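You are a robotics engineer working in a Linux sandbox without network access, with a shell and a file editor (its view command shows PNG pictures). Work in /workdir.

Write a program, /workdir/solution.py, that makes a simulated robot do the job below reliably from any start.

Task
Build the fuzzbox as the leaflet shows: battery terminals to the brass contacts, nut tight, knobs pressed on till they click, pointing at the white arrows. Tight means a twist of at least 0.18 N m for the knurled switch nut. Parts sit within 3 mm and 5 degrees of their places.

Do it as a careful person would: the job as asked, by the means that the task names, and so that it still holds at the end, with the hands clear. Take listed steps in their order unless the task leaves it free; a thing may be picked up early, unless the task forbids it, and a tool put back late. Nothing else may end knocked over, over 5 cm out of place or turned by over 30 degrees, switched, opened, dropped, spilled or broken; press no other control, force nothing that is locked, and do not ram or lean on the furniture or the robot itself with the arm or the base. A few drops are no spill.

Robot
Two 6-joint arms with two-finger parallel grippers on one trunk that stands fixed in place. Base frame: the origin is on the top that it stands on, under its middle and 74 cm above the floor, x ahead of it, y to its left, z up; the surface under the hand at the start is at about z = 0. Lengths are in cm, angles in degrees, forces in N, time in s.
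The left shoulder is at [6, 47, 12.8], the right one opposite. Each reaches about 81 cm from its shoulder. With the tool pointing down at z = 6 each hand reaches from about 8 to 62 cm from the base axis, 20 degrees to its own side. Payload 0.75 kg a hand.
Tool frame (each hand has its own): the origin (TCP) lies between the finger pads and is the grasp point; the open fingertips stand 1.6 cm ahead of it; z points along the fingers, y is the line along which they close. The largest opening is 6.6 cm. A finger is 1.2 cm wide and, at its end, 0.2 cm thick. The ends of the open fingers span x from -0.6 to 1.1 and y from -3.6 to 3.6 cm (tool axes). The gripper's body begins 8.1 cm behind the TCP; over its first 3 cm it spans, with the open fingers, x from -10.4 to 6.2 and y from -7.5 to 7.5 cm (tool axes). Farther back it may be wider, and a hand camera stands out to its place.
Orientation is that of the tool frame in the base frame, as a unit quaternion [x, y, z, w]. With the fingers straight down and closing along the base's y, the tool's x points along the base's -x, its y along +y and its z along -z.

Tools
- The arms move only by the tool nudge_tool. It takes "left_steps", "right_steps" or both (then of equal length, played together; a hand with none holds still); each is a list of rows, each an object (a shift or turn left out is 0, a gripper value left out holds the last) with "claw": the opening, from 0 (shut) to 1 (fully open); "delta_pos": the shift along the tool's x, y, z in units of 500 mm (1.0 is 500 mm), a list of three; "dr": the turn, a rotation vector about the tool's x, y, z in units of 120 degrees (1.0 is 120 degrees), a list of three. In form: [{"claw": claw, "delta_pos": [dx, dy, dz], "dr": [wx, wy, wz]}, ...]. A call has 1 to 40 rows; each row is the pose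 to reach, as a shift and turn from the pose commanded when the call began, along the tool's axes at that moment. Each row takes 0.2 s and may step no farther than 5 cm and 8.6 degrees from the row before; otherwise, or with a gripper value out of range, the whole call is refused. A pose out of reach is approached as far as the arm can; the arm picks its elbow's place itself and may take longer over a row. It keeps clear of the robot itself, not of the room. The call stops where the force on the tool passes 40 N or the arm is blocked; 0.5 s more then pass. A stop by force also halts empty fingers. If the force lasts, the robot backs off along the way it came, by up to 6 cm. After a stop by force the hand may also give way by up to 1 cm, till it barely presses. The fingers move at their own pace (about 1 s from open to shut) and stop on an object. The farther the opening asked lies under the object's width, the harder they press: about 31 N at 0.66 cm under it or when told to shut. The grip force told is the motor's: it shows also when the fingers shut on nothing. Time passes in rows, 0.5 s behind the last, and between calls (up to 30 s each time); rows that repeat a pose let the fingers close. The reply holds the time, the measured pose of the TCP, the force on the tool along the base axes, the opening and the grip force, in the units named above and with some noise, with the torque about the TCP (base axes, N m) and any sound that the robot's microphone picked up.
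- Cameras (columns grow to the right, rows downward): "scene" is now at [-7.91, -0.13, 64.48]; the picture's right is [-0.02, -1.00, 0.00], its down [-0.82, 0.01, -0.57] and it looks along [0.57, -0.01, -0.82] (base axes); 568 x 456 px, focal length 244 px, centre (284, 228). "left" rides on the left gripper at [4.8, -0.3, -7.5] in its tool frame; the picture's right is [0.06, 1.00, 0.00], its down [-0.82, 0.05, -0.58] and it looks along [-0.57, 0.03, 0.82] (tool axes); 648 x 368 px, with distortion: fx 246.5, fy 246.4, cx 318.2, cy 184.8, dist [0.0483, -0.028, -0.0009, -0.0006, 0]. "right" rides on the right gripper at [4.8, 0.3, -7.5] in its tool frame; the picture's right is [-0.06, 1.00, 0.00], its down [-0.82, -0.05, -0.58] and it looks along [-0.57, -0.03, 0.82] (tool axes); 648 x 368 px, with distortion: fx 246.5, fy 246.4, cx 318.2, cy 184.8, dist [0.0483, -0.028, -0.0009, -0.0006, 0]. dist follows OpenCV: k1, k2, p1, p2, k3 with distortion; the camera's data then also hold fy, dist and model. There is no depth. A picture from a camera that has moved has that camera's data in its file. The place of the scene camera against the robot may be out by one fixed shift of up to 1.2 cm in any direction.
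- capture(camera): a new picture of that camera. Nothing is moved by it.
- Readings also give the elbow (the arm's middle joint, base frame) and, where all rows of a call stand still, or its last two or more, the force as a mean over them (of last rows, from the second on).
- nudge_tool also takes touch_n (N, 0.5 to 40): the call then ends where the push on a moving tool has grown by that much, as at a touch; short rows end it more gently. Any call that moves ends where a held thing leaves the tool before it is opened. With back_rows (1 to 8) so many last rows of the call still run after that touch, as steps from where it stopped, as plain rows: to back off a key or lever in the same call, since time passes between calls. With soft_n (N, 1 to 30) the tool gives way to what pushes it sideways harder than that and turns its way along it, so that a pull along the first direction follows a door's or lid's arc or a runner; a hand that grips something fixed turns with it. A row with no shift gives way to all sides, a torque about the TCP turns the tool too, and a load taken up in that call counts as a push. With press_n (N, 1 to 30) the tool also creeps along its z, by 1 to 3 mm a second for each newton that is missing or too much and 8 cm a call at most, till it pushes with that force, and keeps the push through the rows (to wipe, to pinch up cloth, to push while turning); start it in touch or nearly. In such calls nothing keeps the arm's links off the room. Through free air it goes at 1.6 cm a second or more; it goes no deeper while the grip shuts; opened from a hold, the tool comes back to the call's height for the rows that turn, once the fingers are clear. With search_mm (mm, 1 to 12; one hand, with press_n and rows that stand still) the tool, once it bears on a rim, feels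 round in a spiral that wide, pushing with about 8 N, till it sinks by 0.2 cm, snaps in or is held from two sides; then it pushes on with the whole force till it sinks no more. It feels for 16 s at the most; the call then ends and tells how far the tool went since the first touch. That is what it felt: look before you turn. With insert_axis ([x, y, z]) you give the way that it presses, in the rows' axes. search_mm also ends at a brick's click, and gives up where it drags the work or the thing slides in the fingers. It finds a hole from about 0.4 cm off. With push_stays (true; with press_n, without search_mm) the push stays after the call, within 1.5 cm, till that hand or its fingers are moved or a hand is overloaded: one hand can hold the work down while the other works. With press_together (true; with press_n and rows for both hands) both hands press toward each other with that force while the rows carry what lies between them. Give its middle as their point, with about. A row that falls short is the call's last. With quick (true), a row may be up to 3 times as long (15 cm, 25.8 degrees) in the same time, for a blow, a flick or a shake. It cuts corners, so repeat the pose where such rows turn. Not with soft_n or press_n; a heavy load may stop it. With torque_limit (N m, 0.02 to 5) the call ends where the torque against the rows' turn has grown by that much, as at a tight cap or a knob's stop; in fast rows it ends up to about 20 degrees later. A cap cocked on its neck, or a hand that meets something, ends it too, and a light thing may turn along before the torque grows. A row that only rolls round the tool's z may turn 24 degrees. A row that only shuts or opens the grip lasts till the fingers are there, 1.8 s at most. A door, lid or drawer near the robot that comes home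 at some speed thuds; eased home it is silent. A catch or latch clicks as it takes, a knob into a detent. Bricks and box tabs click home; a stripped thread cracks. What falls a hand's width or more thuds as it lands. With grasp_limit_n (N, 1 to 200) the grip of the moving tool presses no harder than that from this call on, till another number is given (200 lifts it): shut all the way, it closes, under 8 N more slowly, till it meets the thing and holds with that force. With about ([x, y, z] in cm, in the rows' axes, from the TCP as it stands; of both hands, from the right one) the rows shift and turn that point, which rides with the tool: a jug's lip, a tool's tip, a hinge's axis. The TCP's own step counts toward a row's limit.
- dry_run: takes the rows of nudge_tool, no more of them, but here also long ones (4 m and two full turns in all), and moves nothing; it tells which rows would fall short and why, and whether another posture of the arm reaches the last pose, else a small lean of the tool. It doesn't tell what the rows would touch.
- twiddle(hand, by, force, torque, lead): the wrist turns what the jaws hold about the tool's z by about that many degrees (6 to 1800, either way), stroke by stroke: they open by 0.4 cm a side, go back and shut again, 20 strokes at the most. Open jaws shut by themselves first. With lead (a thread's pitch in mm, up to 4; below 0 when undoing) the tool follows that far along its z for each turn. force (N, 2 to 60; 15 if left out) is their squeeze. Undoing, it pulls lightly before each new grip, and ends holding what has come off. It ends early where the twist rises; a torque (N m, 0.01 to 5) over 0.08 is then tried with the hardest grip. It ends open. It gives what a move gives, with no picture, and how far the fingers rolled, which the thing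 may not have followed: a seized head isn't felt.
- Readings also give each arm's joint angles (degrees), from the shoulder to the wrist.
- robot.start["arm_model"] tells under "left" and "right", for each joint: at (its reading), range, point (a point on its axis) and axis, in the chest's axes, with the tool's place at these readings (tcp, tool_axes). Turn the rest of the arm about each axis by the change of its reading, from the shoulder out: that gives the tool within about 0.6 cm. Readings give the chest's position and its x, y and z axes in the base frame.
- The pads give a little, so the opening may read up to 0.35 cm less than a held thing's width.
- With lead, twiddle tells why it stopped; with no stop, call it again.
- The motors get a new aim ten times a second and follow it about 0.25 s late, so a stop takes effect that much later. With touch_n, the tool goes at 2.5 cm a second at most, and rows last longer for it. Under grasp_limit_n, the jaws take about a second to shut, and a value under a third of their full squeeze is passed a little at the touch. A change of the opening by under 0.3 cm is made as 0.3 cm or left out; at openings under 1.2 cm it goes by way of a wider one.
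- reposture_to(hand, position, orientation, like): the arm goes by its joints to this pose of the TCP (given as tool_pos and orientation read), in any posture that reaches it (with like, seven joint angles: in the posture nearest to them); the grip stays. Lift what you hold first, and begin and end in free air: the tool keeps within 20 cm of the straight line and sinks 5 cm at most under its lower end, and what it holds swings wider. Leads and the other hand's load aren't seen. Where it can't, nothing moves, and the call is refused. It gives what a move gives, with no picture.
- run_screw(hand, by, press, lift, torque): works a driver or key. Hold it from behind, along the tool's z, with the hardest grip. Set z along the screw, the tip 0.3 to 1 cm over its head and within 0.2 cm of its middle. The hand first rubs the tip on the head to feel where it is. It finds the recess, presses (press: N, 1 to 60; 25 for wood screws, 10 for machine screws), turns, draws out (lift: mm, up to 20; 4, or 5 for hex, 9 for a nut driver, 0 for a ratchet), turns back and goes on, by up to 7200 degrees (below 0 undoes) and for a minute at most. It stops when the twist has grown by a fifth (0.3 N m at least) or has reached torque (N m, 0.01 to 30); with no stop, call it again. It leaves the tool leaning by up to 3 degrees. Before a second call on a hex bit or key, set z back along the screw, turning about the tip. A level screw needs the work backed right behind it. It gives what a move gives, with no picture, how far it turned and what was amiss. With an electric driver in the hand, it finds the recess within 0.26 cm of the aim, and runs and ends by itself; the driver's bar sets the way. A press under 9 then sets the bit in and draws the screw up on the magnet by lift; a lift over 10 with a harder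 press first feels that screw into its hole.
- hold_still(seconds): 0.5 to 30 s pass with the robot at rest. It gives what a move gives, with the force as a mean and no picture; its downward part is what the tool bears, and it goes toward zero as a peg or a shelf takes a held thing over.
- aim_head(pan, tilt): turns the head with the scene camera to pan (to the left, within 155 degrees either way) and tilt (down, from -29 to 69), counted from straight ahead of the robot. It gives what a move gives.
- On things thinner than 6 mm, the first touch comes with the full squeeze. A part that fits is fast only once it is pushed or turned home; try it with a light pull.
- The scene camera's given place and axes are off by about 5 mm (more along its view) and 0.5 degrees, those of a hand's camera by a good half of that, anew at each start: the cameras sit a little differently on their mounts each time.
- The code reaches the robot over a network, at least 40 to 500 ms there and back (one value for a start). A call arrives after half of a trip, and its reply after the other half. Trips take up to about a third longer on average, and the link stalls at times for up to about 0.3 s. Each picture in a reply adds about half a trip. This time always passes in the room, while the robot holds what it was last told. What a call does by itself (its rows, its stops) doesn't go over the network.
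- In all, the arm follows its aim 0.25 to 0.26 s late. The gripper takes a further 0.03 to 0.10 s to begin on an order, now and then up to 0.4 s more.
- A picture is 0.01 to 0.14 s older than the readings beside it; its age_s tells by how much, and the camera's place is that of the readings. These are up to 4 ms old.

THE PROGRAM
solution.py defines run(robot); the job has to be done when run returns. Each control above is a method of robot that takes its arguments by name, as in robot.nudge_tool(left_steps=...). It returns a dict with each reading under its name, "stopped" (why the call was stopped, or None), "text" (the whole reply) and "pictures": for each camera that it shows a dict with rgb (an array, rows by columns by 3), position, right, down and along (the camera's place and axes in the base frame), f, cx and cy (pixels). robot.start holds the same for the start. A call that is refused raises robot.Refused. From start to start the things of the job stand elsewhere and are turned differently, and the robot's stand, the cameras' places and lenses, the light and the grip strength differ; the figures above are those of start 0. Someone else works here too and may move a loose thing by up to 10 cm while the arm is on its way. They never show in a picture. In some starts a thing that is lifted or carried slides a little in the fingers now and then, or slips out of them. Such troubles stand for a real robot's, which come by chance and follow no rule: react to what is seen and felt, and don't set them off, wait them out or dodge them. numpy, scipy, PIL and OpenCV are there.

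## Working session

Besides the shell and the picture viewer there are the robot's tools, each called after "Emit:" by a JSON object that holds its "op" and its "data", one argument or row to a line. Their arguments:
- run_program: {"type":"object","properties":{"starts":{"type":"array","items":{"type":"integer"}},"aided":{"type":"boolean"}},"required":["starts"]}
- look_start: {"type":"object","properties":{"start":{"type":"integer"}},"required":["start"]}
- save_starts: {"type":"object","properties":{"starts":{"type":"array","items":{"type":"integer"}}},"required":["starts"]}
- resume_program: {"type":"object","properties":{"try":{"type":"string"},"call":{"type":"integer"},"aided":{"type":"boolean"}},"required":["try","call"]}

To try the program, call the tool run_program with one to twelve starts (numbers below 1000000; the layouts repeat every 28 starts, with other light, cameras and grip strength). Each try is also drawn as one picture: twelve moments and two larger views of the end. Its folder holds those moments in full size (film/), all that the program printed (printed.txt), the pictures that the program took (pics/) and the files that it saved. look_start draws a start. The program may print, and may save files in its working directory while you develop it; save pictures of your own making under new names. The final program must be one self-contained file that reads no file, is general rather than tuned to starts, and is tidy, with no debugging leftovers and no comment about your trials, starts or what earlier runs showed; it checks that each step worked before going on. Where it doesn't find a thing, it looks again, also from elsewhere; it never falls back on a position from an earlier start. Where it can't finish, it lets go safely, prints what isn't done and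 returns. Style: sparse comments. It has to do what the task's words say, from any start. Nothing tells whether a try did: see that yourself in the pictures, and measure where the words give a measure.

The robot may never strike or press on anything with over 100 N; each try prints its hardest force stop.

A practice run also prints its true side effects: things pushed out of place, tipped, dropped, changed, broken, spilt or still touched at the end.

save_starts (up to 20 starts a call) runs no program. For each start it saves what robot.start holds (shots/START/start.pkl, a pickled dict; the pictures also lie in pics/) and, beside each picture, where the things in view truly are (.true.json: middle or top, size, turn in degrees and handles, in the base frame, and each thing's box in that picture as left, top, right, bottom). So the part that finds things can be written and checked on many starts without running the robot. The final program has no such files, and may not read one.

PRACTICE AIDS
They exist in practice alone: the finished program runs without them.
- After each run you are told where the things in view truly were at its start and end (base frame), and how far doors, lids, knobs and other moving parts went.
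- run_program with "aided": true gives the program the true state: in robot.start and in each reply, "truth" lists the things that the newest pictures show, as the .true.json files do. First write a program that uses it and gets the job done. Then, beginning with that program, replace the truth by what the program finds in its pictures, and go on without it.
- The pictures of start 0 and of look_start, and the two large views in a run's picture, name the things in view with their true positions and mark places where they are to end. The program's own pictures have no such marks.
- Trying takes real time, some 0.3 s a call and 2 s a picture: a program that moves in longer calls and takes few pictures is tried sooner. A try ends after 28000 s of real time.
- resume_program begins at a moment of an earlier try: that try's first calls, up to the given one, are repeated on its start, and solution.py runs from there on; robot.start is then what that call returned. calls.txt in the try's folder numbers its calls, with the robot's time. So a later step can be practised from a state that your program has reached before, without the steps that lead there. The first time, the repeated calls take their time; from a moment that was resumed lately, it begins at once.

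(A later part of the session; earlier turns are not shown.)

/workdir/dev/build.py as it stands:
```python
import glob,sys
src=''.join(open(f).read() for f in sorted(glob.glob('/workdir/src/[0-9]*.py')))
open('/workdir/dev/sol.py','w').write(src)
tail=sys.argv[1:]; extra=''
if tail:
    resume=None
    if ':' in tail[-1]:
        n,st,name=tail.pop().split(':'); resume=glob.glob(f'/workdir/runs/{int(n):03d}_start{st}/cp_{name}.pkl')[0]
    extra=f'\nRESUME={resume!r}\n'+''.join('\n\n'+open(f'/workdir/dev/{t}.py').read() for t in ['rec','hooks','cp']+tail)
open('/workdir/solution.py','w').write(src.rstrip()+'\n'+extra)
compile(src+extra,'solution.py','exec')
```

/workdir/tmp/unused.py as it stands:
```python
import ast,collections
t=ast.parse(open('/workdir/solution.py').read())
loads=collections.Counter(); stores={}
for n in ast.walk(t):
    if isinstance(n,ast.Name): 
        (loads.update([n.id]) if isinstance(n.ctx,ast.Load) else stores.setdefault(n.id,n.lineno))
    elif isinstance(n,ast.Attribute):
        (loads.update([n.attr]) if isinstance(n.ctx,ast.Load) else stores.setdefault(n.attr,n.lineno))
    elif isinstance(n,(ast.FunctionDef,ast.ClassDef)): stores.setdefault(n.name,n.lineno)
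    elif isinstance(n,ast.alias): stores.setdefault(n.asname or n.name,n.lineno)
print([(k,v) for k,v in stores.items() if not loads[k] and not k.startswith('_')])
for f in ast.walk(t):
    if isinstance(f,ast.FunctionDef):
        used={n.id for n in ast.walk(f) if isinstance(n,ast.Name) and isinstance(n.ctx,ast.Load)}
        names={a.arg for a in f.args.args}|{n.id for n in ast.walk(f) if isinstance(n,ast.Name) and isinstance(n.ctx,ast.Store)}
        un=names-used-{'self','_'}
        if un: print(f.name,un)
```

View /workdir/tmp/a.png

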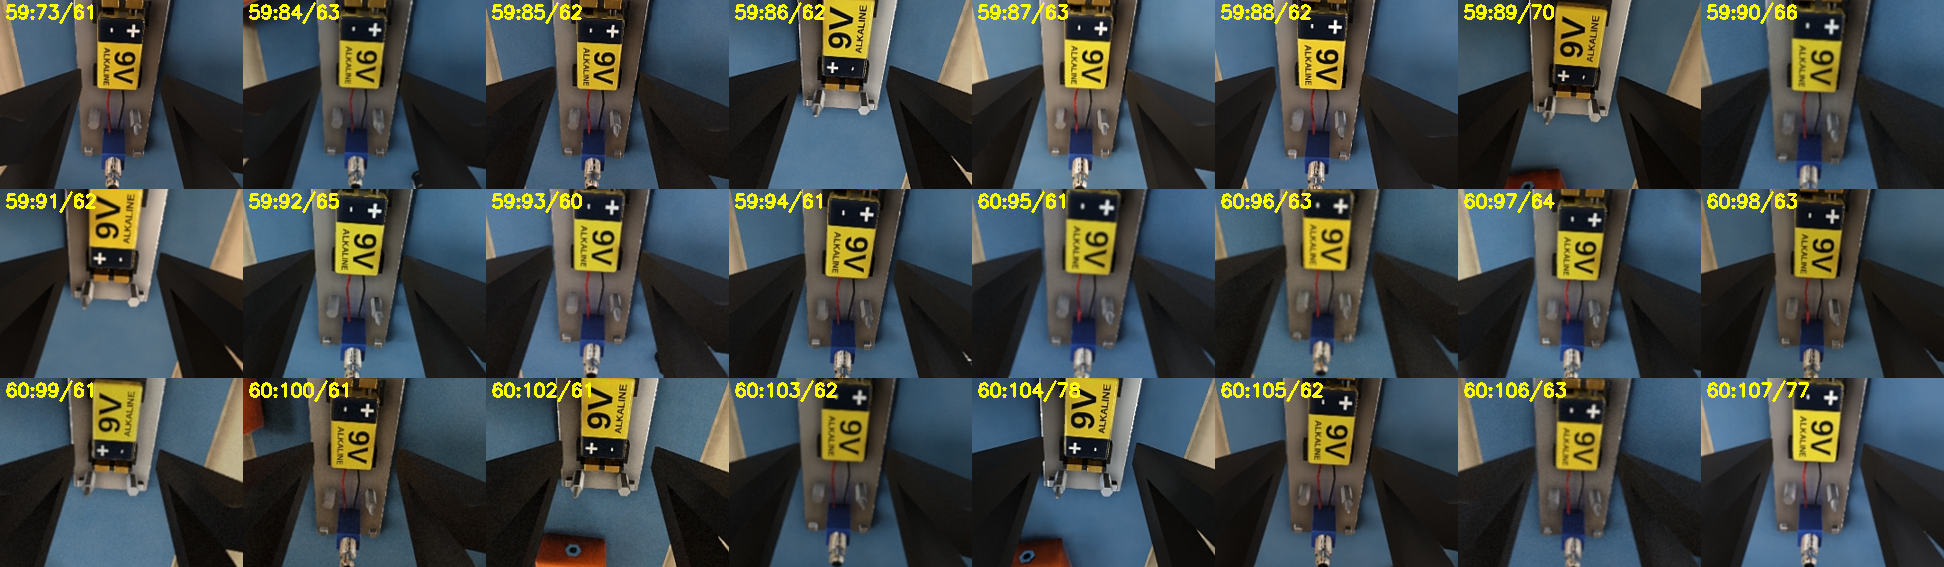

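```bash
cd /workdir && echo "Arm.listen=lambda s,r:None" > dev/deaf.py && python3 dev/build.py deaf full 60:96:k1 && tail -5 solution.py | cut -c1-160
```

```text
    except Exception:
        import traceback; print(traceback.format_exc())
    finally:
        robot.save(); open('dev.txt','w').write('\n'.join(_lines)+'\n')
        _bi.print('; '.join(l.replace('trouble: ','')[:30] for l in _lines if l.startswith(('trouble','Trace','TURN','DONE','GAVEUP','DROP')))[:330])
```

Emit:
{"op": "resume_program", "data": {
  "try": "060_start96",
  "call": 298
}}

```text
start 96: the program ran to its end; ended at 583 s after 114 calls; force stops 0; side effects: none; picture: runs/061_start96/film.png
truly, at the start (base frame, cm): yellow pedal battery middle [41.5, 17.3, 2.0], turned 110.0 degrees; fuzz circuit board middle [26.5, -17.0, 3.6], turned -90.0 degrees; orange pedal cover middle [24.7, 19.1, 2.8], turned -169.0 degrees; knurled switch nut middle [38.5, 10.0, 1.7], turned -90.0 degrees; black pedal knob middle [40.9, -3.4, 2.0], turned 127.0 degrees; black pedal knob middle [38.8, -10.1, 2.0], turned 175.0 degrees; black pedal knob middle [40.3, -15.8, 2.0], turned -123.0 degrees; pedal base middle [27.5, 4.0, 4.1], turned -90.0 degrees; pedal parts board middle [34.0, 4.0, 1.1], turned -90.0 degrees; fuzzbox leaflet middle [59.3, 6.5, 13.3], turned -88.0 degrees; teal t-shirt middle [59.2, -34.7, 4.4], its own corners (two of the hem, then the upper outer ends) [[49.8, -35.5, 0.3], [60.2, -32.9, 0.2], [51.1, -47.6, 1.2], [52.3, -28.8, 0.1]], the middle of its top edge [70.2, -37.9, 0.5], 12% lying open
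truly, at the end (base frame, cm): orange pedal cover middle [27.3, 3.8, 3.4], turned -92.0 degrees; knurled switch nut middle [27.0, -1.7, 5.7], turned -157.0 degrees; black pedal knob middle [27.6, 9.4, 6.1], turned -92.0 degrees; black pedal knob middle [27.4, 6.0, 6.1], turned -93.0 degrees; black pedal knob middle [27.3, 2.6, 6.1], turned -91.0 degrees; pedal base middle [27.3, 3.9, 4.1], turned -92.0 degrees; teal t-shirt middle [59.2, -34.7, 4.4], its own corners (two of the hem, then the upper outer ends) [[49.8, -35.5, 0.3], [60.2, -32.9, 0.2], [51.1, -47.6, 1.2], [52.3, -28.8, 0.1]], the middle of its top edge [70.2, -37.9, 0.5], 12% lying open; pedal parts board middle [34.0, 4.0, 1.1], turned -90.0 degrees; fuzzbox leaflet middle [59.3, 6.5, 13.3], turned -88.0 degrees
the knob doesn't click; the knob doesn't click; DONE
```

```bash
cd /workdir && grep "Not sure" runs/061_start96/dev.txt; python3 dev/build.py && wc -l solution.py && awk 'length>125' solution.py | wc -l && python3 tmp/unused.py; grep -n "print(\|open(\|pickle\|import \|truth" solution.py | cut -c1-140; grep -n "#" solution.py | grep -v "# ----" | cut -c1-170; cp solution.py tmp/solution_clean_62.py; md5sum solution.py
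```

```text
Not sure: a knob is down on its shaft and was pressed hard, but no click was heard.
2023 solution.py
0
[('run', 2014)]
outline {'eye'}
7:from contextlib import suppress
8:from functools import partial
9:from itertools import product
11:import cv2
12:import numpy as np
13:from scipy.spatial import ConvexHull
14:from scipy.spatial.transform import Rotation
1932:            print("Not sure: a knob is down on its shaft and was pressed hard, but no click was heard.")
2022:        print(f"Stopped: {error}. Not done: {', '.join(step[0] for step in steps)}.")
116:# typical colour, spread of brightness, spread of hue
226:# Each part has its origin under its middle. On the base, +x is the switch's end and +y the arrows' side.
840:    # How far a joint stays behind its aim: by sag and by friction, each plus a part per cm of gravity's lever
1539:        if part.upset and part in self.knobs:  # they look alike, so any loose one may be the one that fell
1647:        if borne:  # it rests on the lower finger, which has to be tipped for it to slide off
f3e7c2b0e395e9beb9b7349d0af2680b  solution.py
```

Emit:
{"op": "run_program", "data": {
  "starts": [108,109,110,111,112,113,114,115,116,117,118,119]
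}}

```text
start 108: the program ran to its end; ended at 572 s after 373 calls; force stops 0; side effects: none; picture: runs/062_start108/film.png
truly, at the start (base frame, cm): yellow pedal battery middle [37.6, 20.9, 2.0], turned -28.0 degrees; fuzz circuit board middle [21.5, -17.0, 3.6], turned -90.0 degrees; orange pedal cover middle [28.0, 30.1, 2.8], turned -165.0 degrees; knurled switch nut middle [36.3, 12.9, 1.7], turned 47.0 degrees; black pedal knob middle [38.1, -5.5, 2.0], turned -157.0 degrees; black pedal knob middle [32.4, -15.7, 2.0], turned -129.0 degrees; black pedal knob middle [34.2, -19.7, 2.0], turned -81.0 degrees; pedal parts board middle [29.0, 4.0, 1.1], turned -90.0 degrees; pedal base middle [22.5, 4.0, 4.1], turned -90.0 degrees; fuzzbox leaflet middle [55.2, 3.8, 13.3], turned -90.0 degrees; teal t-shirt middle [54.2, -34.8, 4.4], its own corners (two of the hem, then the upper outer ends) [[44.8, -35.5, 0.3], [55.2, -32.9, 0.2], [46.1, -47.6, 1.2], [47.3, -28.8, 0.1]], the middle of its top edge [65.2, -38.0, 0.5], 12% lying open
truly, at the end (base frame, cm): fuzz circuit board middle [22.0, 6.1, 5.0], turned -94.0 degrees; orange pedal cover middle [21.9, 4.1, 3.4], turned -94.0 degrees; knurled switch nut middle [21.5, -1.4, 5.7], turned -20.0 degrees; black pedal knob middle [22.3, 9.8, 6.1], turned -95.0 degrees; black pedal knob middle [22.1, 6.4, 6.1], turned -94.0 degrees; black pedal knob middle [21.8, 3.0, 6.1], turned -95.0 degrees; teal t-shirt middle [54.2, -34.8, 4.4], its own corners (two of the hem, then the upper outer ends) [[44.8, -35.5, 0.3], [55.2, -32.9, 0.2], [46.1, -47.6, 1.2], [47.3, -28.8, 0.1]], the middle of its top edge [65.2, -38.0, 0.5], 12% lying open; pedal parts board middle [29.0, 4.0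, 1.1], turned -90.0 degrees; pedal base middle [21.9, 4.2, 4.1], turned -94.0 degrees; fuzzbox leaflet middle [55.2, 3.8, 13.3], turned -90.0 degrees

start 109: the program ran to its end; ended at 513 s after 331 calls; force stops 0; side effects: none; picture: runs/062_start109/film.png
truly, at the start (base frame, cm): yellow pedal battery middle [36.6, 14.5, 2.0], turned 11.0 degrees; fuzz circuit board middle [26.5, -17.0, 3.6], turned -90.0 degrees; orange pedal cover middle [34.9, 26.7, 2.8], turned 2.0 degrees; knurled switch nut middle [38.5, 10.0, 1.7], turned -90.0 degrees; black pedal knob middle [35.7, -4.5, 2.0], turned 164.0 degrees; black pedal knob middle [41.0, -7.3, 2.0], turned 56.0 degrees; black pedal knob middle [42.6, -12.2, 2.0], turned 56.0 degrees; pedal base middle [27.5, 4.0, 4.1], turned -90.0 degrees; pedal parts board middle [34.0, 4.0, 1.1], turned -90.0 degrees; fuzzbox leaflet middle [60.7, 1.5, 13.3], turned -90.0 degrees; teal t-shirt middle [59.2, -34.8, 4.4], its own corners (two of the hem, then the upper outer ends) [[49.8, -35.6, 0.3], [60.2, -32.9, 0.2], [51.1, -47.6, 1.2], [52.3, -28.8, 0.1]], the middle of its top edge [70.2, -38.0, 0.5], 12% lying open
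truly, at the end (base frame, cm): fuzz circuit board middle [27.2, 5.8, 5.0], turned -93.0 degrees; orange pedal cover middle [27.1, 3.9, 3.4], turned -93.0 degrees; knurled switch nut middle [26.7, -1.7, 5.7], turned -140.0 degrees; black pedal knob middle [27.3, 9.5, 6.1], turned -92.0 degrees; black pedal knob middle [27.2, 6.1, 6.1], turned -92.0 degrees; black pedal knob middle [27.0, 2.7, 6.1], turned -94.0 degrees; teal t-shirt middle [59.2, -34.8, 4.4], its own corners (two of the hem, then the upper outer ends) [[49.8, -35.6, 0.3], [60.2, -32.9, 0.2], [51.1, -47.6, 1.2], [52.3, -28.8, 0.1]], the middle of its top edge [70.2, -38.0, 0.5], 12% lying open; pedal base middle [27.1, 3.9, 4.1], turned -93.0 degrees; pedal parts board middle [34.0, 4.0, 1.1], turned -90.0 degrees

start 110: the program ran to its end; ended at 566 s after 388 calls; force stops 0; side effects: none; picture: runs/062_start110/film.png
truly, at the start (base frame, cm): yellow pedal battery middle [36.2, 16.2, 2.0], turned 13.0 degrees; fuzz circuit board middle [21.5, -17.0, 3.6], turned -90.0 degrees; orange pedal cover middle [33.6, 29.7, 2.8], turned 0.0 degrees; knurled switch nut middle [33.5, 10.0, 1.7], turned -90.0 degrees; black pedal knob middle [37.5, -5.5, 2.0], turned -38.0 degrees; black pedal knob middle [32.5, -7.8, 2.0], turned -105.0 degrees; black pedal knob middle [36.4, -17.5, 2.0], turned -162.0 degrees; pedal base middle [22.5, 4.0, 4.1], turned -90.0 degrees; fuzzbox leaflet middle [53.5, 4.0, 13.3], turned -90.0 degrees; pedal parts board middle [29.0, 4.0, 1.1], turned -90.0 degrees; teal t-shirt middle [54.2, -34.8, 4.4], its own corners (two of the hem, then the upper outer ends) [[44.8, -35.5, 0.3], [55.2, -32.9, 0.2], [46.1, -47.6, 1.2], [47.3, -28.8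, 0.1]], the middle of its top edge [65.2, -38.0, 0.5], 12% lying open
truly, at the end (base frame, cm): orange pedal cover middle [22.3, 4.0, 3.4], turned -92.0 degrees; knurled switch nut middle [22.1, -1.7, 5.7], turned -141.0 degrees; black pedal knob middle [22.4, 9.6, 6.1], turned -91.0 degrees; black pedal knob middle [22.3, 6.2, 6.1], turned -92.0 degrees; black pedal knob middle [22.2, 2.8, 6.1], turned -90.0 degrees; teal t-shirt middle [54.2, -34.8, 4.4], its own corners (two of the hem, then the upper outer ends) [[44.8, -35.5, 0.3], [55.2, -32.9, 0.2], [46.1, -47.6, 1.2], [47.3, -28.8, 0.1]], the middle of its top edge [65.2, -38.0, 0.5], 12% lying open; pedal parts board middle [29.0, 4.0, 1.1], turned -90.0 degrees; pedal base middle [22.3, 3.9, 4.1], turned -92.0 degrees; fuzzbox leaflet middle [53.5, 4.0, 13.3], turned -90.0 degrees; rubber stamp middle [42.0, 77.0, 17.2], turned -90.0 degrees

start 111: the program ran to its end; ended at 645 s after 329 calls; force stops 0; side effects: none; picture: runs/062_start111/film.png
truly, at the start (base frame, cm): yellow pedal battery middle [38.3, 23.6, 2.0], turned -116.0 degrees; fuzz circuit board middle [26.5, -17.0, 3.6], turned -90.0 degrees; orange pedal cover middle [34.4, 31.4, 2.8], turned 176.0 degrees; knurled switch nut middle [38.5, 10.0, 1.7], turned -90.0 degrees; black pedal knob middle [40.3, -3.6, 2.0], turned 100.0 degrees; black pedal knob middle [42.1, -9.7, 2.0], turned -63.0 degrees; black pedal knob middle [40.1, -17.5, 2.0], turned -91.0 degrees; pedal base middle [27.5, 4.0, 4.1], turned -90.0 degrees; pedal parts board middle [34.0, 4.0, 1.1], turned -90.0 degrees; fuzzbox leaflet middle [58.5, 4.0, 13.3], turned -90.0 degrees; teal t-shirt middle [59.2, -34.8, 4.4],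 its own corners (two of the hem, then the upper outer ends) [[49.8, -35.6, 0.3], [60.2, -32.9, 0.2], [51.1, -47.6, 1.2], [52.3, -28.8, 0.1]], the middle of its top edge [70.2, -38.0, 0.5], 12% lying open
truly, at the end (base frame, cm): fuzz circuit board middle [27.2, 5.6, 5.0], turned -93.0 degrees; orange pedal cover middle [27.1, 3.8, 3.4], turned -94.0 degrees; knurled switch nut middle [26.7, -1.8, 5.7], turned -155.0 degrees; black pedal knob middle [27.4, 9.3, 6.1], turned -92.0 degrees; black pedal knob middle [27.2, 5.9, 6.1], turned -93.0 degrees; black pedal knob middle [27.0, 2.5, 6.1], turned -94.0 degrees; teal t-shirt middle [59.2, -34.8, 4.4], its own corners (two of the hem, then the upper outer ends) [[49.8, -35.6, 0.3], [60.2, -32.9, 0.2], [51.1, -47.6, 1.2], [52.3, -28.8, 0.1]], the middle of its top edge [70.2, -38.0, 0.5], 12% lying open; pedal base middle [27.1, 3.8, 4.1], turned -94.0 degrees; pedal parts board middle [34.0, 4.0, 1.1], turned -90.0 degrees

start 112: the program ran to its end; ended at 575 s after 327 calls; force stops 0; side effects: none; picture: runs/062_start112/film.png
truly, at the start (base frame, cm): yellow pedal battery middle [43.2, 20.1, 2.0], turned 105.0 degrees; fuzz circuit board middle [26.5, -17.0, 3.6], turned -90.0 degrees; orange pedal cover middle [16.6, 15.5, 2.4], turned -64.0 degrees; knurled switch nut middle [36.3, 12.4, 1.7], turned -55.0 degrees; black pedal knob middle [37.5, -2.0, 2.0], turned -65.0 degrees; black pedal knob middle [34.6, -7.4, 2.0], turned 103.0 degrees; black pedal knob middle [41.5, -15.0, 2.0], turned -137.0 degrees; pedal base middle [27.5, 4.0, 4.1], turned -90.0 degrees; pedal parts board middle [34.0, 4.0, 1.1], turned -90.0 degrees; fuzzbox leaflet middle [59.8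, -1.9, 13.3], turned -90.0 degrees; teal t-shirt middle [59.2, -34.8, 4.4], its own corners (two of the hem, then the upper outer ends) [[49.8, -35.6, 0.3], [60.2, -32.9, 0.2], [51.1, -47.6, 1.2], [52.3, -28.8, 0.1]], the middle of its top edge [70.2, -38.0, 0.5], 12% lying open
truly, at the end (base frame, cm): fuzz circuit board middle [27.1, 5.6, 5.0], turned -95.0 degrees; orange pedal cover middle [26.9, 3.7, 3.4], turned -95.0 degrees; knurled switch nut middle [26.5, -1.8, 5.7], turned -151.0 degrees; black pedal knob middle [27.5, 9.3, 6.1], turned -96.0 degrees; black pedal knob middle [27.1, 5.9, 6.1], turned -95.0 degrees; black pedal knob middle [26.8, 2.5, 6.1], turned -95.0 degrees; teal t-shirt middle [59.2, -34.8, 4.4], its own corners (two of the hem, then the upper outer ends) [[49.8, -35.6, 0.3], [60.2, -32.9, 0.2], [51.1, -47.6, 1.2], [52.3, -28.8, 0.1]], the middle of its top edge [70.2, -38.0, 0.5], 12% lying open; pedal base middle [26.9, 3.8, 4.1], turned -95.0 degrees; pedal parts board middle [34.0, 4.0, 1.1], turned -90.0 degrees

start 113: the program ran to its end; ended at 451 s after 302 calls; force stops 0; side effects: none; picture: runs/062_start113/film.png
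truly, at the start (base frame, cm): yellow pedal battery middle [39.9, 26.5, 2.0], turned -142.0 degrees; fuzz circuit board middle [26.5, -17.0, 3.6], turned -90.0 degrees; orange pedal cover middle [18.7, 16.2, 2.7], turned 180.0 degrees; knurled switch nut middle [35.6, 12.8, 1.7], turned 75.0 degrees; black pedal knob middle [42.5, -5.5, 2.0], turned -44.0 degrees; black pedal knob middle [37.5, -7.8, 2.0], turned -105.0 degrees; black pedal knob middle [39.3, -15.6, 2.0], turned -121.0 degrees; pedal base middle [27.5, 4.0, 4.1], turned -90.0 degrees; pedal parts board middle [34.0, 4.0, 1.1], turned -90.0 degrees; fuzzbox leaflet middle [60.3, 7.3, 13.3], turned -90.0 degrees; teal t-shirt middle [59.2, -34.8, 4.4], its own corners (two of the hem, then the upper outer ends) [[49.8, -35.6, 0.3], [60.2, -32.9, 0.2], [51.1, -47.6, 1.2], [52.3, -28.8, 0.1]], the middle of its top edge [70.2, -38.0, 0.5], 12% lying open
truly, at the end (base frame, cm): fuzz circuit board middle [27.0, 5.6, 5.0], turned -95.0 degrees; orange pedal cover middle [26.9, 3.7, 3.4], turned -95.0 degrees; knurled switch nut middle [26.3, -1.8, 5.7], turned -20.0 degrees; black pedal knob middle [27.3, 9.3, 6.1], turned -96.0 degrees; black pedal knob middle [27.0, 5.9, 6.1], turned -95.0 degrees; black pedal knob middle [26.7, 2.5, 6.1], turned -95.0 degrees; teal t-shirt middle [59.2, -34.8, 4.4], its own corners (two of the hem, then the upper outer ends) [[49.8, -35.6, 0.3], [60.2, -32.9, 0.2], [51.1, -47.6, 1.2], [52.3, -28.8, 0.1]], the middle of its top edge [70.2, -38.0, 0.5], 12% lying open; pedal base middle [26.9, 3.8, 4.1], turned -95.0 degrees; pedal parts board middle [34.0, 4.0, 1.1], turned -90.0 degrees; fuzzbox leaflet middle [60.3, 7.3, 13.3], turned -90.0 degrees

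start 114: the program ran to its end; ended at 565 s after 333 calls; force stops 0; side effects: none; picture: runs/062_start114/film.png
truly, at the start (base frame, cm): yellow pedal battery middle [37.3, 16.5, 2.0], turned 153.0 degrees; fuzz circuit board middle [26.5, -17.0, 3.6], turned -90.0 degrees; orange pedal cover middle [38.5, 28.7, 2.8], turned -20.0 degrees; knurled switch nut middle [43.3, 13.2, 1.7], turned -92.0 degrees; black pedal knob middle [35.2, -2.0, 2.0], turned -49.0 degrees; black pedal knob middle [40.2, -6.1, 2.0], turned -24.0 degrees; black pedal knob middle [43.5, -12.2, 2.0], turned 140.0 degrees; pedal base middle [27.5, 4.0, 4.1], turned -90.0 degrees; pedal parts board middle [34.0, 4.0, 1.1], turned -90.0 degrees; fuzzbox leaflet middle [59.2, 1.8, 13.3], turned -91.0 degrees; teal t-shirt middle [59.2, -34.7, 4.4], its own corners (two of the hem, then the upper outer ends) [[49.8, -35.5, 0.3], [60.2, -32.9, 0.2], [51.1, -47.6, 1.2], [52.3, -28.8, 0.1]], the middle of its top edge [70.2, -37.9, 0.5], 12% lying open
truly, at the end (base frame, cm): fuzz circuit board middle [27.0, 5.6, 5.0], turned -95.0 degrees; orange pedal cover middle [26.8, 3.7, 3.4], turned -95.0 degrees; knurled switch nut middle [26.3, -1.8, 5.7], turned -39.0 degrees; black pedal knob middle [27.3, 9.3, 6.1], turned -94.0 degrees; black pedal knob middle [27.0, 5.9, 6.1], turned -95.0 degrees; black pedal knob middle [26.7, 2.5, 6.1], turned -96.0 degrees; teal t-shirt middle [59.2, -34.7, 4.4], its own corners (two of the hem, then the upper outer ends) [[49.8, -35.5, 0.3], [60.2, -32.9, 0.2], [51.1, -47.6, 1.2], [52.3, -28.8, 0.1]], the middle of its top edge [70.2, -37.9, 0.5], 12% lying open; pedal base middle [26.8, 3.8, 4.1], turned -95.0 degrees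; pedal parts board middle [34.0, 4.0, 1.1], turned -90.0 degrees

start 115: the program ran to its end; ended at 545 s after 353 calls; force stops 0; side effects: none; picture: runs/062_start115/film.png
truly, at the start (base frame, cm): yellow pedal battery middle [34.8, 23.9, 2.0], turned -5.0 degrees; fuzz circuit board middle [26.5, -17.0, 3.6], turned -90.0 degrees; orange pedal cover middle [36.8, 31.0, 2.8], turned 7.0 degrees; knurled switch nut middle [42.3, 11.8, 1.7], turned 36.0 degrees; black pedal knob middle [43.3, -5.4, 2.0], turned -110.0 degrees; black pedal knob middle [38.3, -10.2, 2.0], turned 147.0 degrees; black pedal knob middle [41.5, -14.6, 2.0], turned 125.0 degrees; pedal base middle [27.5, 4.0, 4.1], turned -90.0 degrees; pedal parts board middle [34.0, 4.0, 1.1], turned -90.0 degrees; fuzzbox leaflet middle [58.5, 4.0, 13.3], turned -90.0 degrees; teal t-shirt middle [59.2, -34.8, 4.4], its own corners (two of the hem, then the upper outer ends) [[49.8, -35.6, 0.3], [60.2, -32.9, 0.2], [51.1, -47.6, 1.2], [52.3, -28.8, 0.1]], the middle of its top edge [70.2, -38.0, 0.5], 12% lying open
truly, at the end (base frame, cm): orange pedal cover middle [26.9, 3.8, 3.4], turned -95.0 degrees; knurled switch nut middle [26.5, -1.8, 5.7], turned -7.0 degrees; black pedal knob middle [27.3, 9.3, 6.1], turned -93.0 degrees; black pedal knob middle [27.1, 5.9, 6.1], turned -93.0 degrees; black pedal knob middle [26.9, 2.6, 6.1], turned -94.0 degrees; teal t-shirt middle [59.2, -34.8, 4.4], its own corners (two of the hem, then the upper outer ends) [[49.8, -35.6, 0.3], [60.2, -32.9, 0.2], [51.1, -47.6, 1.2], [52.3, -28.8, 0.1]], the middle of its top edge [70.2, -38.0, 0.5], 12% lying open; pedal base middle [27.0, 3.8, 4.1], turned -95.0 degrees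; pedal parts board middle [34.0, 4.0, 1.1], turned -90.0 degrees

start 116: the program ran to its end; ended at 523 s after 378 calls; force stops 0; side effects: none; picture: runs/062_start116/film.png
truly, at the start (base frame, cm): yellow pedal battery middle [35.0, 22.1, 2.0], turned -177.0 degrees; fuzz circuit board middle [26.5, -17.0, 3.6], turned -90.0 degrees; orange pedal cover middle [32.7, 29.5, 2.8], turned 4.0 degrees; knurled switch nut middle [38.5, 10.0, 1.7], turned -90.0 degrees; black pedal knob middle [37.5, -2.0, 2.0], turned -65.0 degrees; black pedal knob middle [41.9, -6.8, 2.0], turned 86.0 degrees; black pedal knob middle [38.6, -16.3, 2.0], turned -95.0 degrees; pedal base middle [27.5, 4.0, 4.1], turned -90.0 degrees; pedal parts board middle [34.0, 4.0, 1.1], turned -90.0 degrees; fuzzbox leaflet middle [60.0, 3.7, 13.3], turned -89.0 degrees; teal t-shirt middle [59.2, -34.8, 4.4], its own corners (two of the hem, then the upper outer ends) [[49.8, -35.6, 0.3], [60.2, -32.9, 0.2], [51.1, -47.6, 1.2], [52.3, -28.8, 0.1]], the middle of its top edge [70.2, -38.0, 0.5], 12% lying open
truly, at the end (base frame, cm): orange pedal cover middle [26.8, 3.7, 3.4], turned -96.0 degrees; knurled switch nut middle [26.2, -1.9, 5.7], turned -173.0 degrees; black pedal knob middle [27.3, 9.2, 6.1], turned -96.0 degrees; black pedal knob middle [26.9, 5.8, 6.1], turned -95.0 degrees; black pedal knob middle [26.6, 2.4, 6.1], turned -95.0 degrees; teal t-shirt middle [59.2, -34.8, 4.4], its own corners (two of the hem, then the upper outer ends) [[49.8, -35.6, 0.3], [60.2, -32.9, 0.2], [51.1, -47.6, 1.2], [52.3, -28.8, 0.1]], the middle of its top edge [70.2, -38.0, 0.5], 12% lying open; pedal base middle [26.7, 3.7, 4.1], turned -96.0 degrees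; pedal parts board middle [34.0, 4.0, 1.1], turned -90.0 degrees

start 117: the program ran to its end; ended at 641 s after 376 calls; force stops 0; side effects: none; picture: runs/062_start117/film.png
truly, at the start (base frame, cm): yellow pedal battery middle [42.9, 26.2, 2.0], turned -51.0 degrees; fuzz circuit board middle [26.5, -17.0, 3.6], turned -90.0 degrees; orange pedal cover middle [28.6, 27.3, 2.8], turned -73.0 degrees; knurled switch nut middle [38.6, 12.2, 1.7], turned 146.0 degrees; black pedal knob middle [37.7, -4.0, 2.0], turned -99.0 degrees; black pedal knob middle [40.7, -8.5, 2.0], turned 178.0 degrees; black pedal knob middle [42.9, -17.9, 2.0], turned 84.0 degrees; pedal base middle [27.5, 4.0, 4.1], turned -90.0 degrees; pedal parts board middle [34.0, 4.0, 1.1], turned -90.0 degrees; fuzzbox leaflet middle [59.9, 3.5, 13.3], turned -91.0 degrees
truly, at the end (base frame, cm): orange pedal cover middle [27.2, 4.0, 3.4], turned -92.0 degrees; knurled switch nut middle [27.0, -1.6, 5.7], turned 74.0 degrees; black pedal knob middle [27.4, 9.6, 6.1], turned -91.0 degrees; black pedal knob middle [27.3, 6.2, 6.1], turned -91.0 degrees; black pedal knob middle [27.2, 2.8, 6.1], turned -92.0 degrees; pedal base middle [27.2, 4.0, 4.1], turned -93.0 degrees; teal t-shirt middle [59.2, -34.7, 4.4], its own corners (two of the hem, then the upper outer ends) [[49.8, -35.5, 0.3], [60.2, -32.9, 0.2], [51.1, -47.6, 1.2], [52.3, -28.8, 0.1]], the middle of its top edge [70.2, -37.9, 0.5], 12% lying open; pedal parts board middle [34.0, 4.0, 1.1], turned -90.0 degrees

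start 118: the program ran to its end; ended at 724 s after 364 calls; force stops 0; side effects: none; picture: runs/062_start118/film.png
truly, at the start (base frame, cm): yellow pedal battery middle [34.9, 27.3, 2.0], turned 15.0 degrees; fuzz circuit board middle [26.5, -17.0, 3.6], turned -90.0 degrees; orange pedal cover middle [27.5, 24.5, 2.8], turned -94.0 degrees; knurled switch nut middle [40.4, 12.9, 1.7], turned 79.0 degrees; black pedal knob middle [37.5, -2.0, 2.0], turned -65.0 degrees; black pedal knob middle [42.2, -7.8, 2.0], turned -28.0 degrees; black pedal knob middle [40.3, -15.6, 2.0], turned 36.0 degrees; pedal base middle [27.5, 4.0, 4.1], turned -90.0 degrees; pedal parts board middle [34.0, 4.0, 1.1], turned -90.0 degrees; fuzzbox leaflet middle [60.5, -0.4, 13.3], turned -90.0 degrees; teal t-shirt middle [59.2, -34.8, 4.4], its own corners (two of the hem, then the upper outer ends) [[49.8, -35.6, 0.3], [60.2, -32.9, 0.2], [51.1, -47.6, 1.2], [52.3, -28.8, 0.1]], the middle of its top edge [70.2, -38.0, 0.5], 12% lying open
truly, at the end (base frame, cm): fuzz circuit board middle [27.0, 5.5, 5.0], turned -93.0 degrees; orange pedal cover middle [26.9, 3.6, 3.4], turned -93.0 degrees; knurled switch nut middle [26.6, -2.0, 5.7], turned 38.0 degrees; black pedal knob middle [27.2, 9.2, 6.1], turned -94.0 degrees; black pedal knob middle [27.0, 5.8, 6.1], turned -94.0 degrees; black pedal knob middle [26.8, 2.4, 6.1], turned -95.0 degrees; teal t-shirt middle [59.2, -34.8, 4.4], its own corners (two of the hem, then the upper outer ends) [[49.8, -35.6, 0.3], [60.2, -32.9, 0.2], [51.1, -47.6, 1.2], [52.3, -28.8, 0.1]], the middle of its top edge [70.2, -38.0, 0.5], 12% lying open; pedal base middle [26.9, 3.6, 4.1], turned -93.0 degrees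; pedal parts board middle [34.0, 3.9, 1.1], turned -90.0 degrees

start 119: the program ran to its end; ended at 520 s after 351 calls; force stops 0; side effects: none; picture: runs/062_start119/film.png
truly, at the start (base frame, cm): yellow pedal battery middle [34.8, 22.0, 2.0], turned 152.0 degrees; fuzz circuit board middle [26.5, -17.0, 3.6], turned -90.0 degrees; orange pedal cover middle [37.3, 30.9, 2.8], turned 165.0 degrees; knurled switch nut middle [37.2, 13.6, 1.7], turned -78.0 degrees; black pedal knob middle [43.2, -5.3, 2.0], turned 102.0 degrees; black pedal knob middle [42.7, -12.2, 2.0], turned 61.0 degrees; black pedal knob middle [35.1, -16.5, 2.0], turned 116.0 degrees; pedal base middle [27.5, 4.0, 4.1], turned -90.0 degrees; pedal parts board middle [34.0, 4.0, 1.1], turned -90.0 degrees; fuzzbox leaflet middle [59.8, 5.5, 13.3], turned -90.0 degrees; teal t-shirt middle [59.2, -34.8, 4.4], its own corners (two of the hem, then the upper outer ends) [[49.8, -35.6, 0.3], [60.2, -32.9, 0.2], [51.1, -47.6, 1.2], [52.3, -28.8, 0.1]], the middle of its top edge [70.2, -38.0, 0.5], 12% lying open
truly, at the end (base frame, cm): orange pedal cover middle [27.4, 4.0, 3.4], turned -92.0 degrees; knurled switch nut middle [27.1, -1.7, 5.7], turned -179.0 degrees; black pedal knob middle [27.6, 9.5, 6.1], turned -93.0 degrees; black pedal knob middle [27.4, 6.1, 6.1], turned -93.0 degrees; black pedal knob middle [27.2, 2.7, 6.1], turned -92.0 degrees; teal t-shirt middle [59.2, -34.8, 4.4], its own corners (two of the hem, then the upper outer ends) [[49.8, -35.6, 0.3], [60.2, -32.9, 0.2], [51.1, -47.6, 1.2], [52.3, -28.8, 0.1]], the middle of its top edge [70.2, -38.0, 0.5], 12% lying open; pedal base middle [27.3, 3.9, 4.1], turned -92.0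 degrees; pedal parts board middle [34.0, 4.0, 1.1], turned -90.0 degrees
```

```bash
cd /workdir; md5sum solution.py runs/062_start108/solution.py; wc -c runs/062_*/printed.txt | tail -13 | awk '{printf "%s ",$1}'; echo; ls runs/062_start108; ls runs/062_start108/pics | wc -l; ls runs/062_start108/pics | head -8; sed -n '1,6p;200,203p' runs/062_start108/calls.txt | cut -c1-260; grep -c -i "left the tool\|stopped" runs/062_*/calls.txt
```

```text
f3e7c2b0e395e9beb9b7349d0af2680b  solution.py
f3e7c2b0e395e9beb9b7349d0af2680b  runs/062_start108/solution.py
0 0 0 0 0 0 0 0 0 0 0 0 0 
calls.txt
film
film.png
pics
printed.txt
solution.py
206
000_left.json
000_left.png
000_right.json
000_right.png
000_scene.json
000_scene.png
007_scene.json
007_scene.png
1 1.2 s aim_head
2 3.2 s nudge_tool
3 4.1 s reposture_to
4 6.9 s nudge_tool
5 7.8 s reposture_to
6 7.9 s capture
200 311.2 s nudge_tool
201 312.2 s nudge_tool
202 316.2 s nudge_tool
203 317.4 s nudge_tool
runs/062_start108/calls.txt:0
runs/062_start109/calls.txt:0
runs/062_start110/calls.txt:0
runs/062_start111/calls.txt:0
runs/062_start112/calls.txt:0
runs/062_start113/calls.txt:0
runs/062_start114/calls.txt:0
runs/062_start115/calls.txt:0
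runs/062_start116/calls.txt:0
runs/062_start117/calls.txt:0
runs/062_start118/calls.txt:0
runs/062_start119/calls.txt:0
```

```bash
cd /workdir && md5sum solution.py && wc -l solution.py && ls -d runs/062_start* && for d in runs/062_start*; do echo "== $d: calls $(wc -l < $d/calls.txt); scene pics: $(ls $d/pics | grep scene.png | tr '\n' ' '); hold_still: $(grep -c hold_still $d/calls.txt); printed bytes: $(wc -c < $d/printed.txt)"; done; ls runs/062_start108
```

```text
f3e7c2b0e395e9beb9b7349d0af2680b  solution.py
2023 solution.py
runs/062_start108
runs/062_start109
runs/062_start110
runs/062_start111
runs/062_start112
runs/062_start113
runs/062_start114
runs/062_start115
runs/062_start116
runs/062_start117
runs/062_start118
runs/062_start119
== runs/062_start108: calls 373; scene pics: 000_scene.png 007_scene.png 031_scene.png 375_scene.png ; hold_still: 0; printed bytes: 0
== runs/062_start109: calls 331; scene pics: 000_scene.png 007_scene.png 031_scene.png ; hold_still: 0; printed bytes: 0
== runs/062_start110: calls 388; scene pics: 000_scene.png 007_scene.png 031_scene.png 135_scene.png ; hold_still: 1; printed bytes: 0
== runs/062_start111: calls 329; scene pics: 000_scene.png 007_scene.png 033_scene.png ; hold_still: 0; printed bytes: 0
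== runs/062_start112: calls 327; scene pics: 000_scene.png 007_scene.png 031_scene.png ; hold_still: 0; printed bytes: 0
== runs/062_start113: calls 302; scene pics: 000_scene.png 007_scene.png 031_scene.png ; hold_still: 0; printed bytes: 0
== runs/062_start114: calls 333; scene pics: 000_scene.png 007_scene.png 031_scene.png 117_scene.png ; hold_still: 0; printed bytes: 0
== runs/062_start115: calls 353; scene pics: 000_scene.png 007_scene.png 031_scene.png ; hold_still: 0; printed bytes: 0
== runs/062_start116: calls 378; scene pics: 000_scene.png 007_scene.png 031_scene.png ; hold_still: 0; printed bytes: 0
== runs/062_start117: calls 376; scene pics: 000_scene.png 007_scene.png 030_scene.png 054_scene.png 138_scene.png ; hold_still: 0; printed bytes: 0
== runs/062_start118: calls 364; scene pics: 000_scene.png 008_scene.png 033_scene.png 331_scene.png ; hold_still: 0; printed bytes: 0
== runs/062_start119: calls 351; scene pics: 000_scene.png 007_scene.png 031_scene.png 303_scene.png ; hold_still: 0; printed bytes: 0
calls.txt
film
film.png
pics
printed.txt
solution.py
```

```bash
cd /workdir && cat dev/mont.py && ls src && wc -l src/*.py && head -40 runs/062_start109/calls.txt
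```

```text
import sys,cv2,numpy as np,glob,os
def mont(files,cols=2,scale=1.0,rot=False,out='/workdir/tmp/a.png',crop=None):
    ims=[]
    for f in files:
        im=cv2.imread(f) if isinstance(f,str) else f
        if crop: im=im[crop[1]:crop[3],crop[0]:crop[2]]
        if rot: im=im[::-1,::-1]
        im=cv2.resize(im,None,fx=scale,fy=scale,interpolation=cv2.INTER_CUBIC)
        if isinstance(f,str): cv2.putText(im,os.path.basename(f)[:-4],(5,18),0,0.55,(0,255,255),1)
        ims.append(im)
    h=max(i.shape[0] for i in ims); w=max(i.shape[1] for i in ims)
    ims=[cv2.copyMakeBorder(i,0,h-i.shape[0],0,w-i.shape[1],0) for i in ims]
    while len(ims)%cols: ims.append(np.zeros_like(ims[0]))
    cv2.imwrite(out,np.vstack([np.hstack(ims[i:i+cols]) for i in range(0,len(ims),cols)]))
if __name__=='__main__':
    import argparse
    a=argparse.ArgumentParser(); a.add_argument('run'); a.add_argument('n',nargs='+'); a.add_argument('-c',type=int,default=2); a.add_argument('-s',type=float,default=1.0); a.add_argument('-r',action='store_true'); a.add_argument('-o',default='/workdir/tmp/a.png'); a.add_argument('-k',type=int,nargs=4)
    a=a.parse_args()
    d=glob.glob(f'/workdir/runs/{int(a.run):03d}_*')[0]
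    fs=[]
    for n in a.n: fs+=sorted(glob.glob(f'{d}/pics/{int(n):03d}_*.png'))
    mont(fs,a.c,a.s,a.r,a.o,a.k)
1_geom.py
2_models.py
3_vision.py
3b_plan.py
4_belief.py
5_arm.py
6_job.py
7_steps.py
  107 src/1_geom.py
  217 src/2_models.py
  190 src/3_vision.py
  187 src/3b_plan.py
  131 src/4_belief.py
  258 src/5_arm.py
  362 src/6_job.py
  571 src/7_steps.py
 2023 total
1 1.3 s aim_head
2 3.4 s nudge_tool
3 4.3 s reposture_to
4 7.0 s nudge_tool
5 7.8 s reposture_to
6 8.0 s capture
7 12.0 s nudge_tool
8 12.2 s capture
9 22.7 s nudge_tool
10 22.8 s capture
11 26.2 s nudge_tool
12 26.3 s capture
13 30.7 s nudge_tool
14 30.9 s capture
15 34.4 s nudge_tool
16 37.7 s nudge_tool
17 37.8 s capture
18 43.7 s nudge_tool
19 43.9 s capture
20 47.2 s nudge_tool
21 47.4 s capture
22 51.7 s nudge_tool
23 51.8 s capture
24 55.0 s nudge_tool
25 55.1 s capture
26 58.4 s nudge_tool
27 58.5 s capture
28 63.4 s nudge_tool
29 63.5 s capture
30 64.9 s nudge_tool
31 65.9 s nudge_tool
32 66.1 s capture
33 68.2 s nudge_tool
34 69.2 s nudge_tool
35 69.4 s capture
36 74.2 s nudge_tool
37 74.4 s capture
38 75.7 s nudge_tool
39 76.8 s nudge_tool
40 77.0 s capture
```

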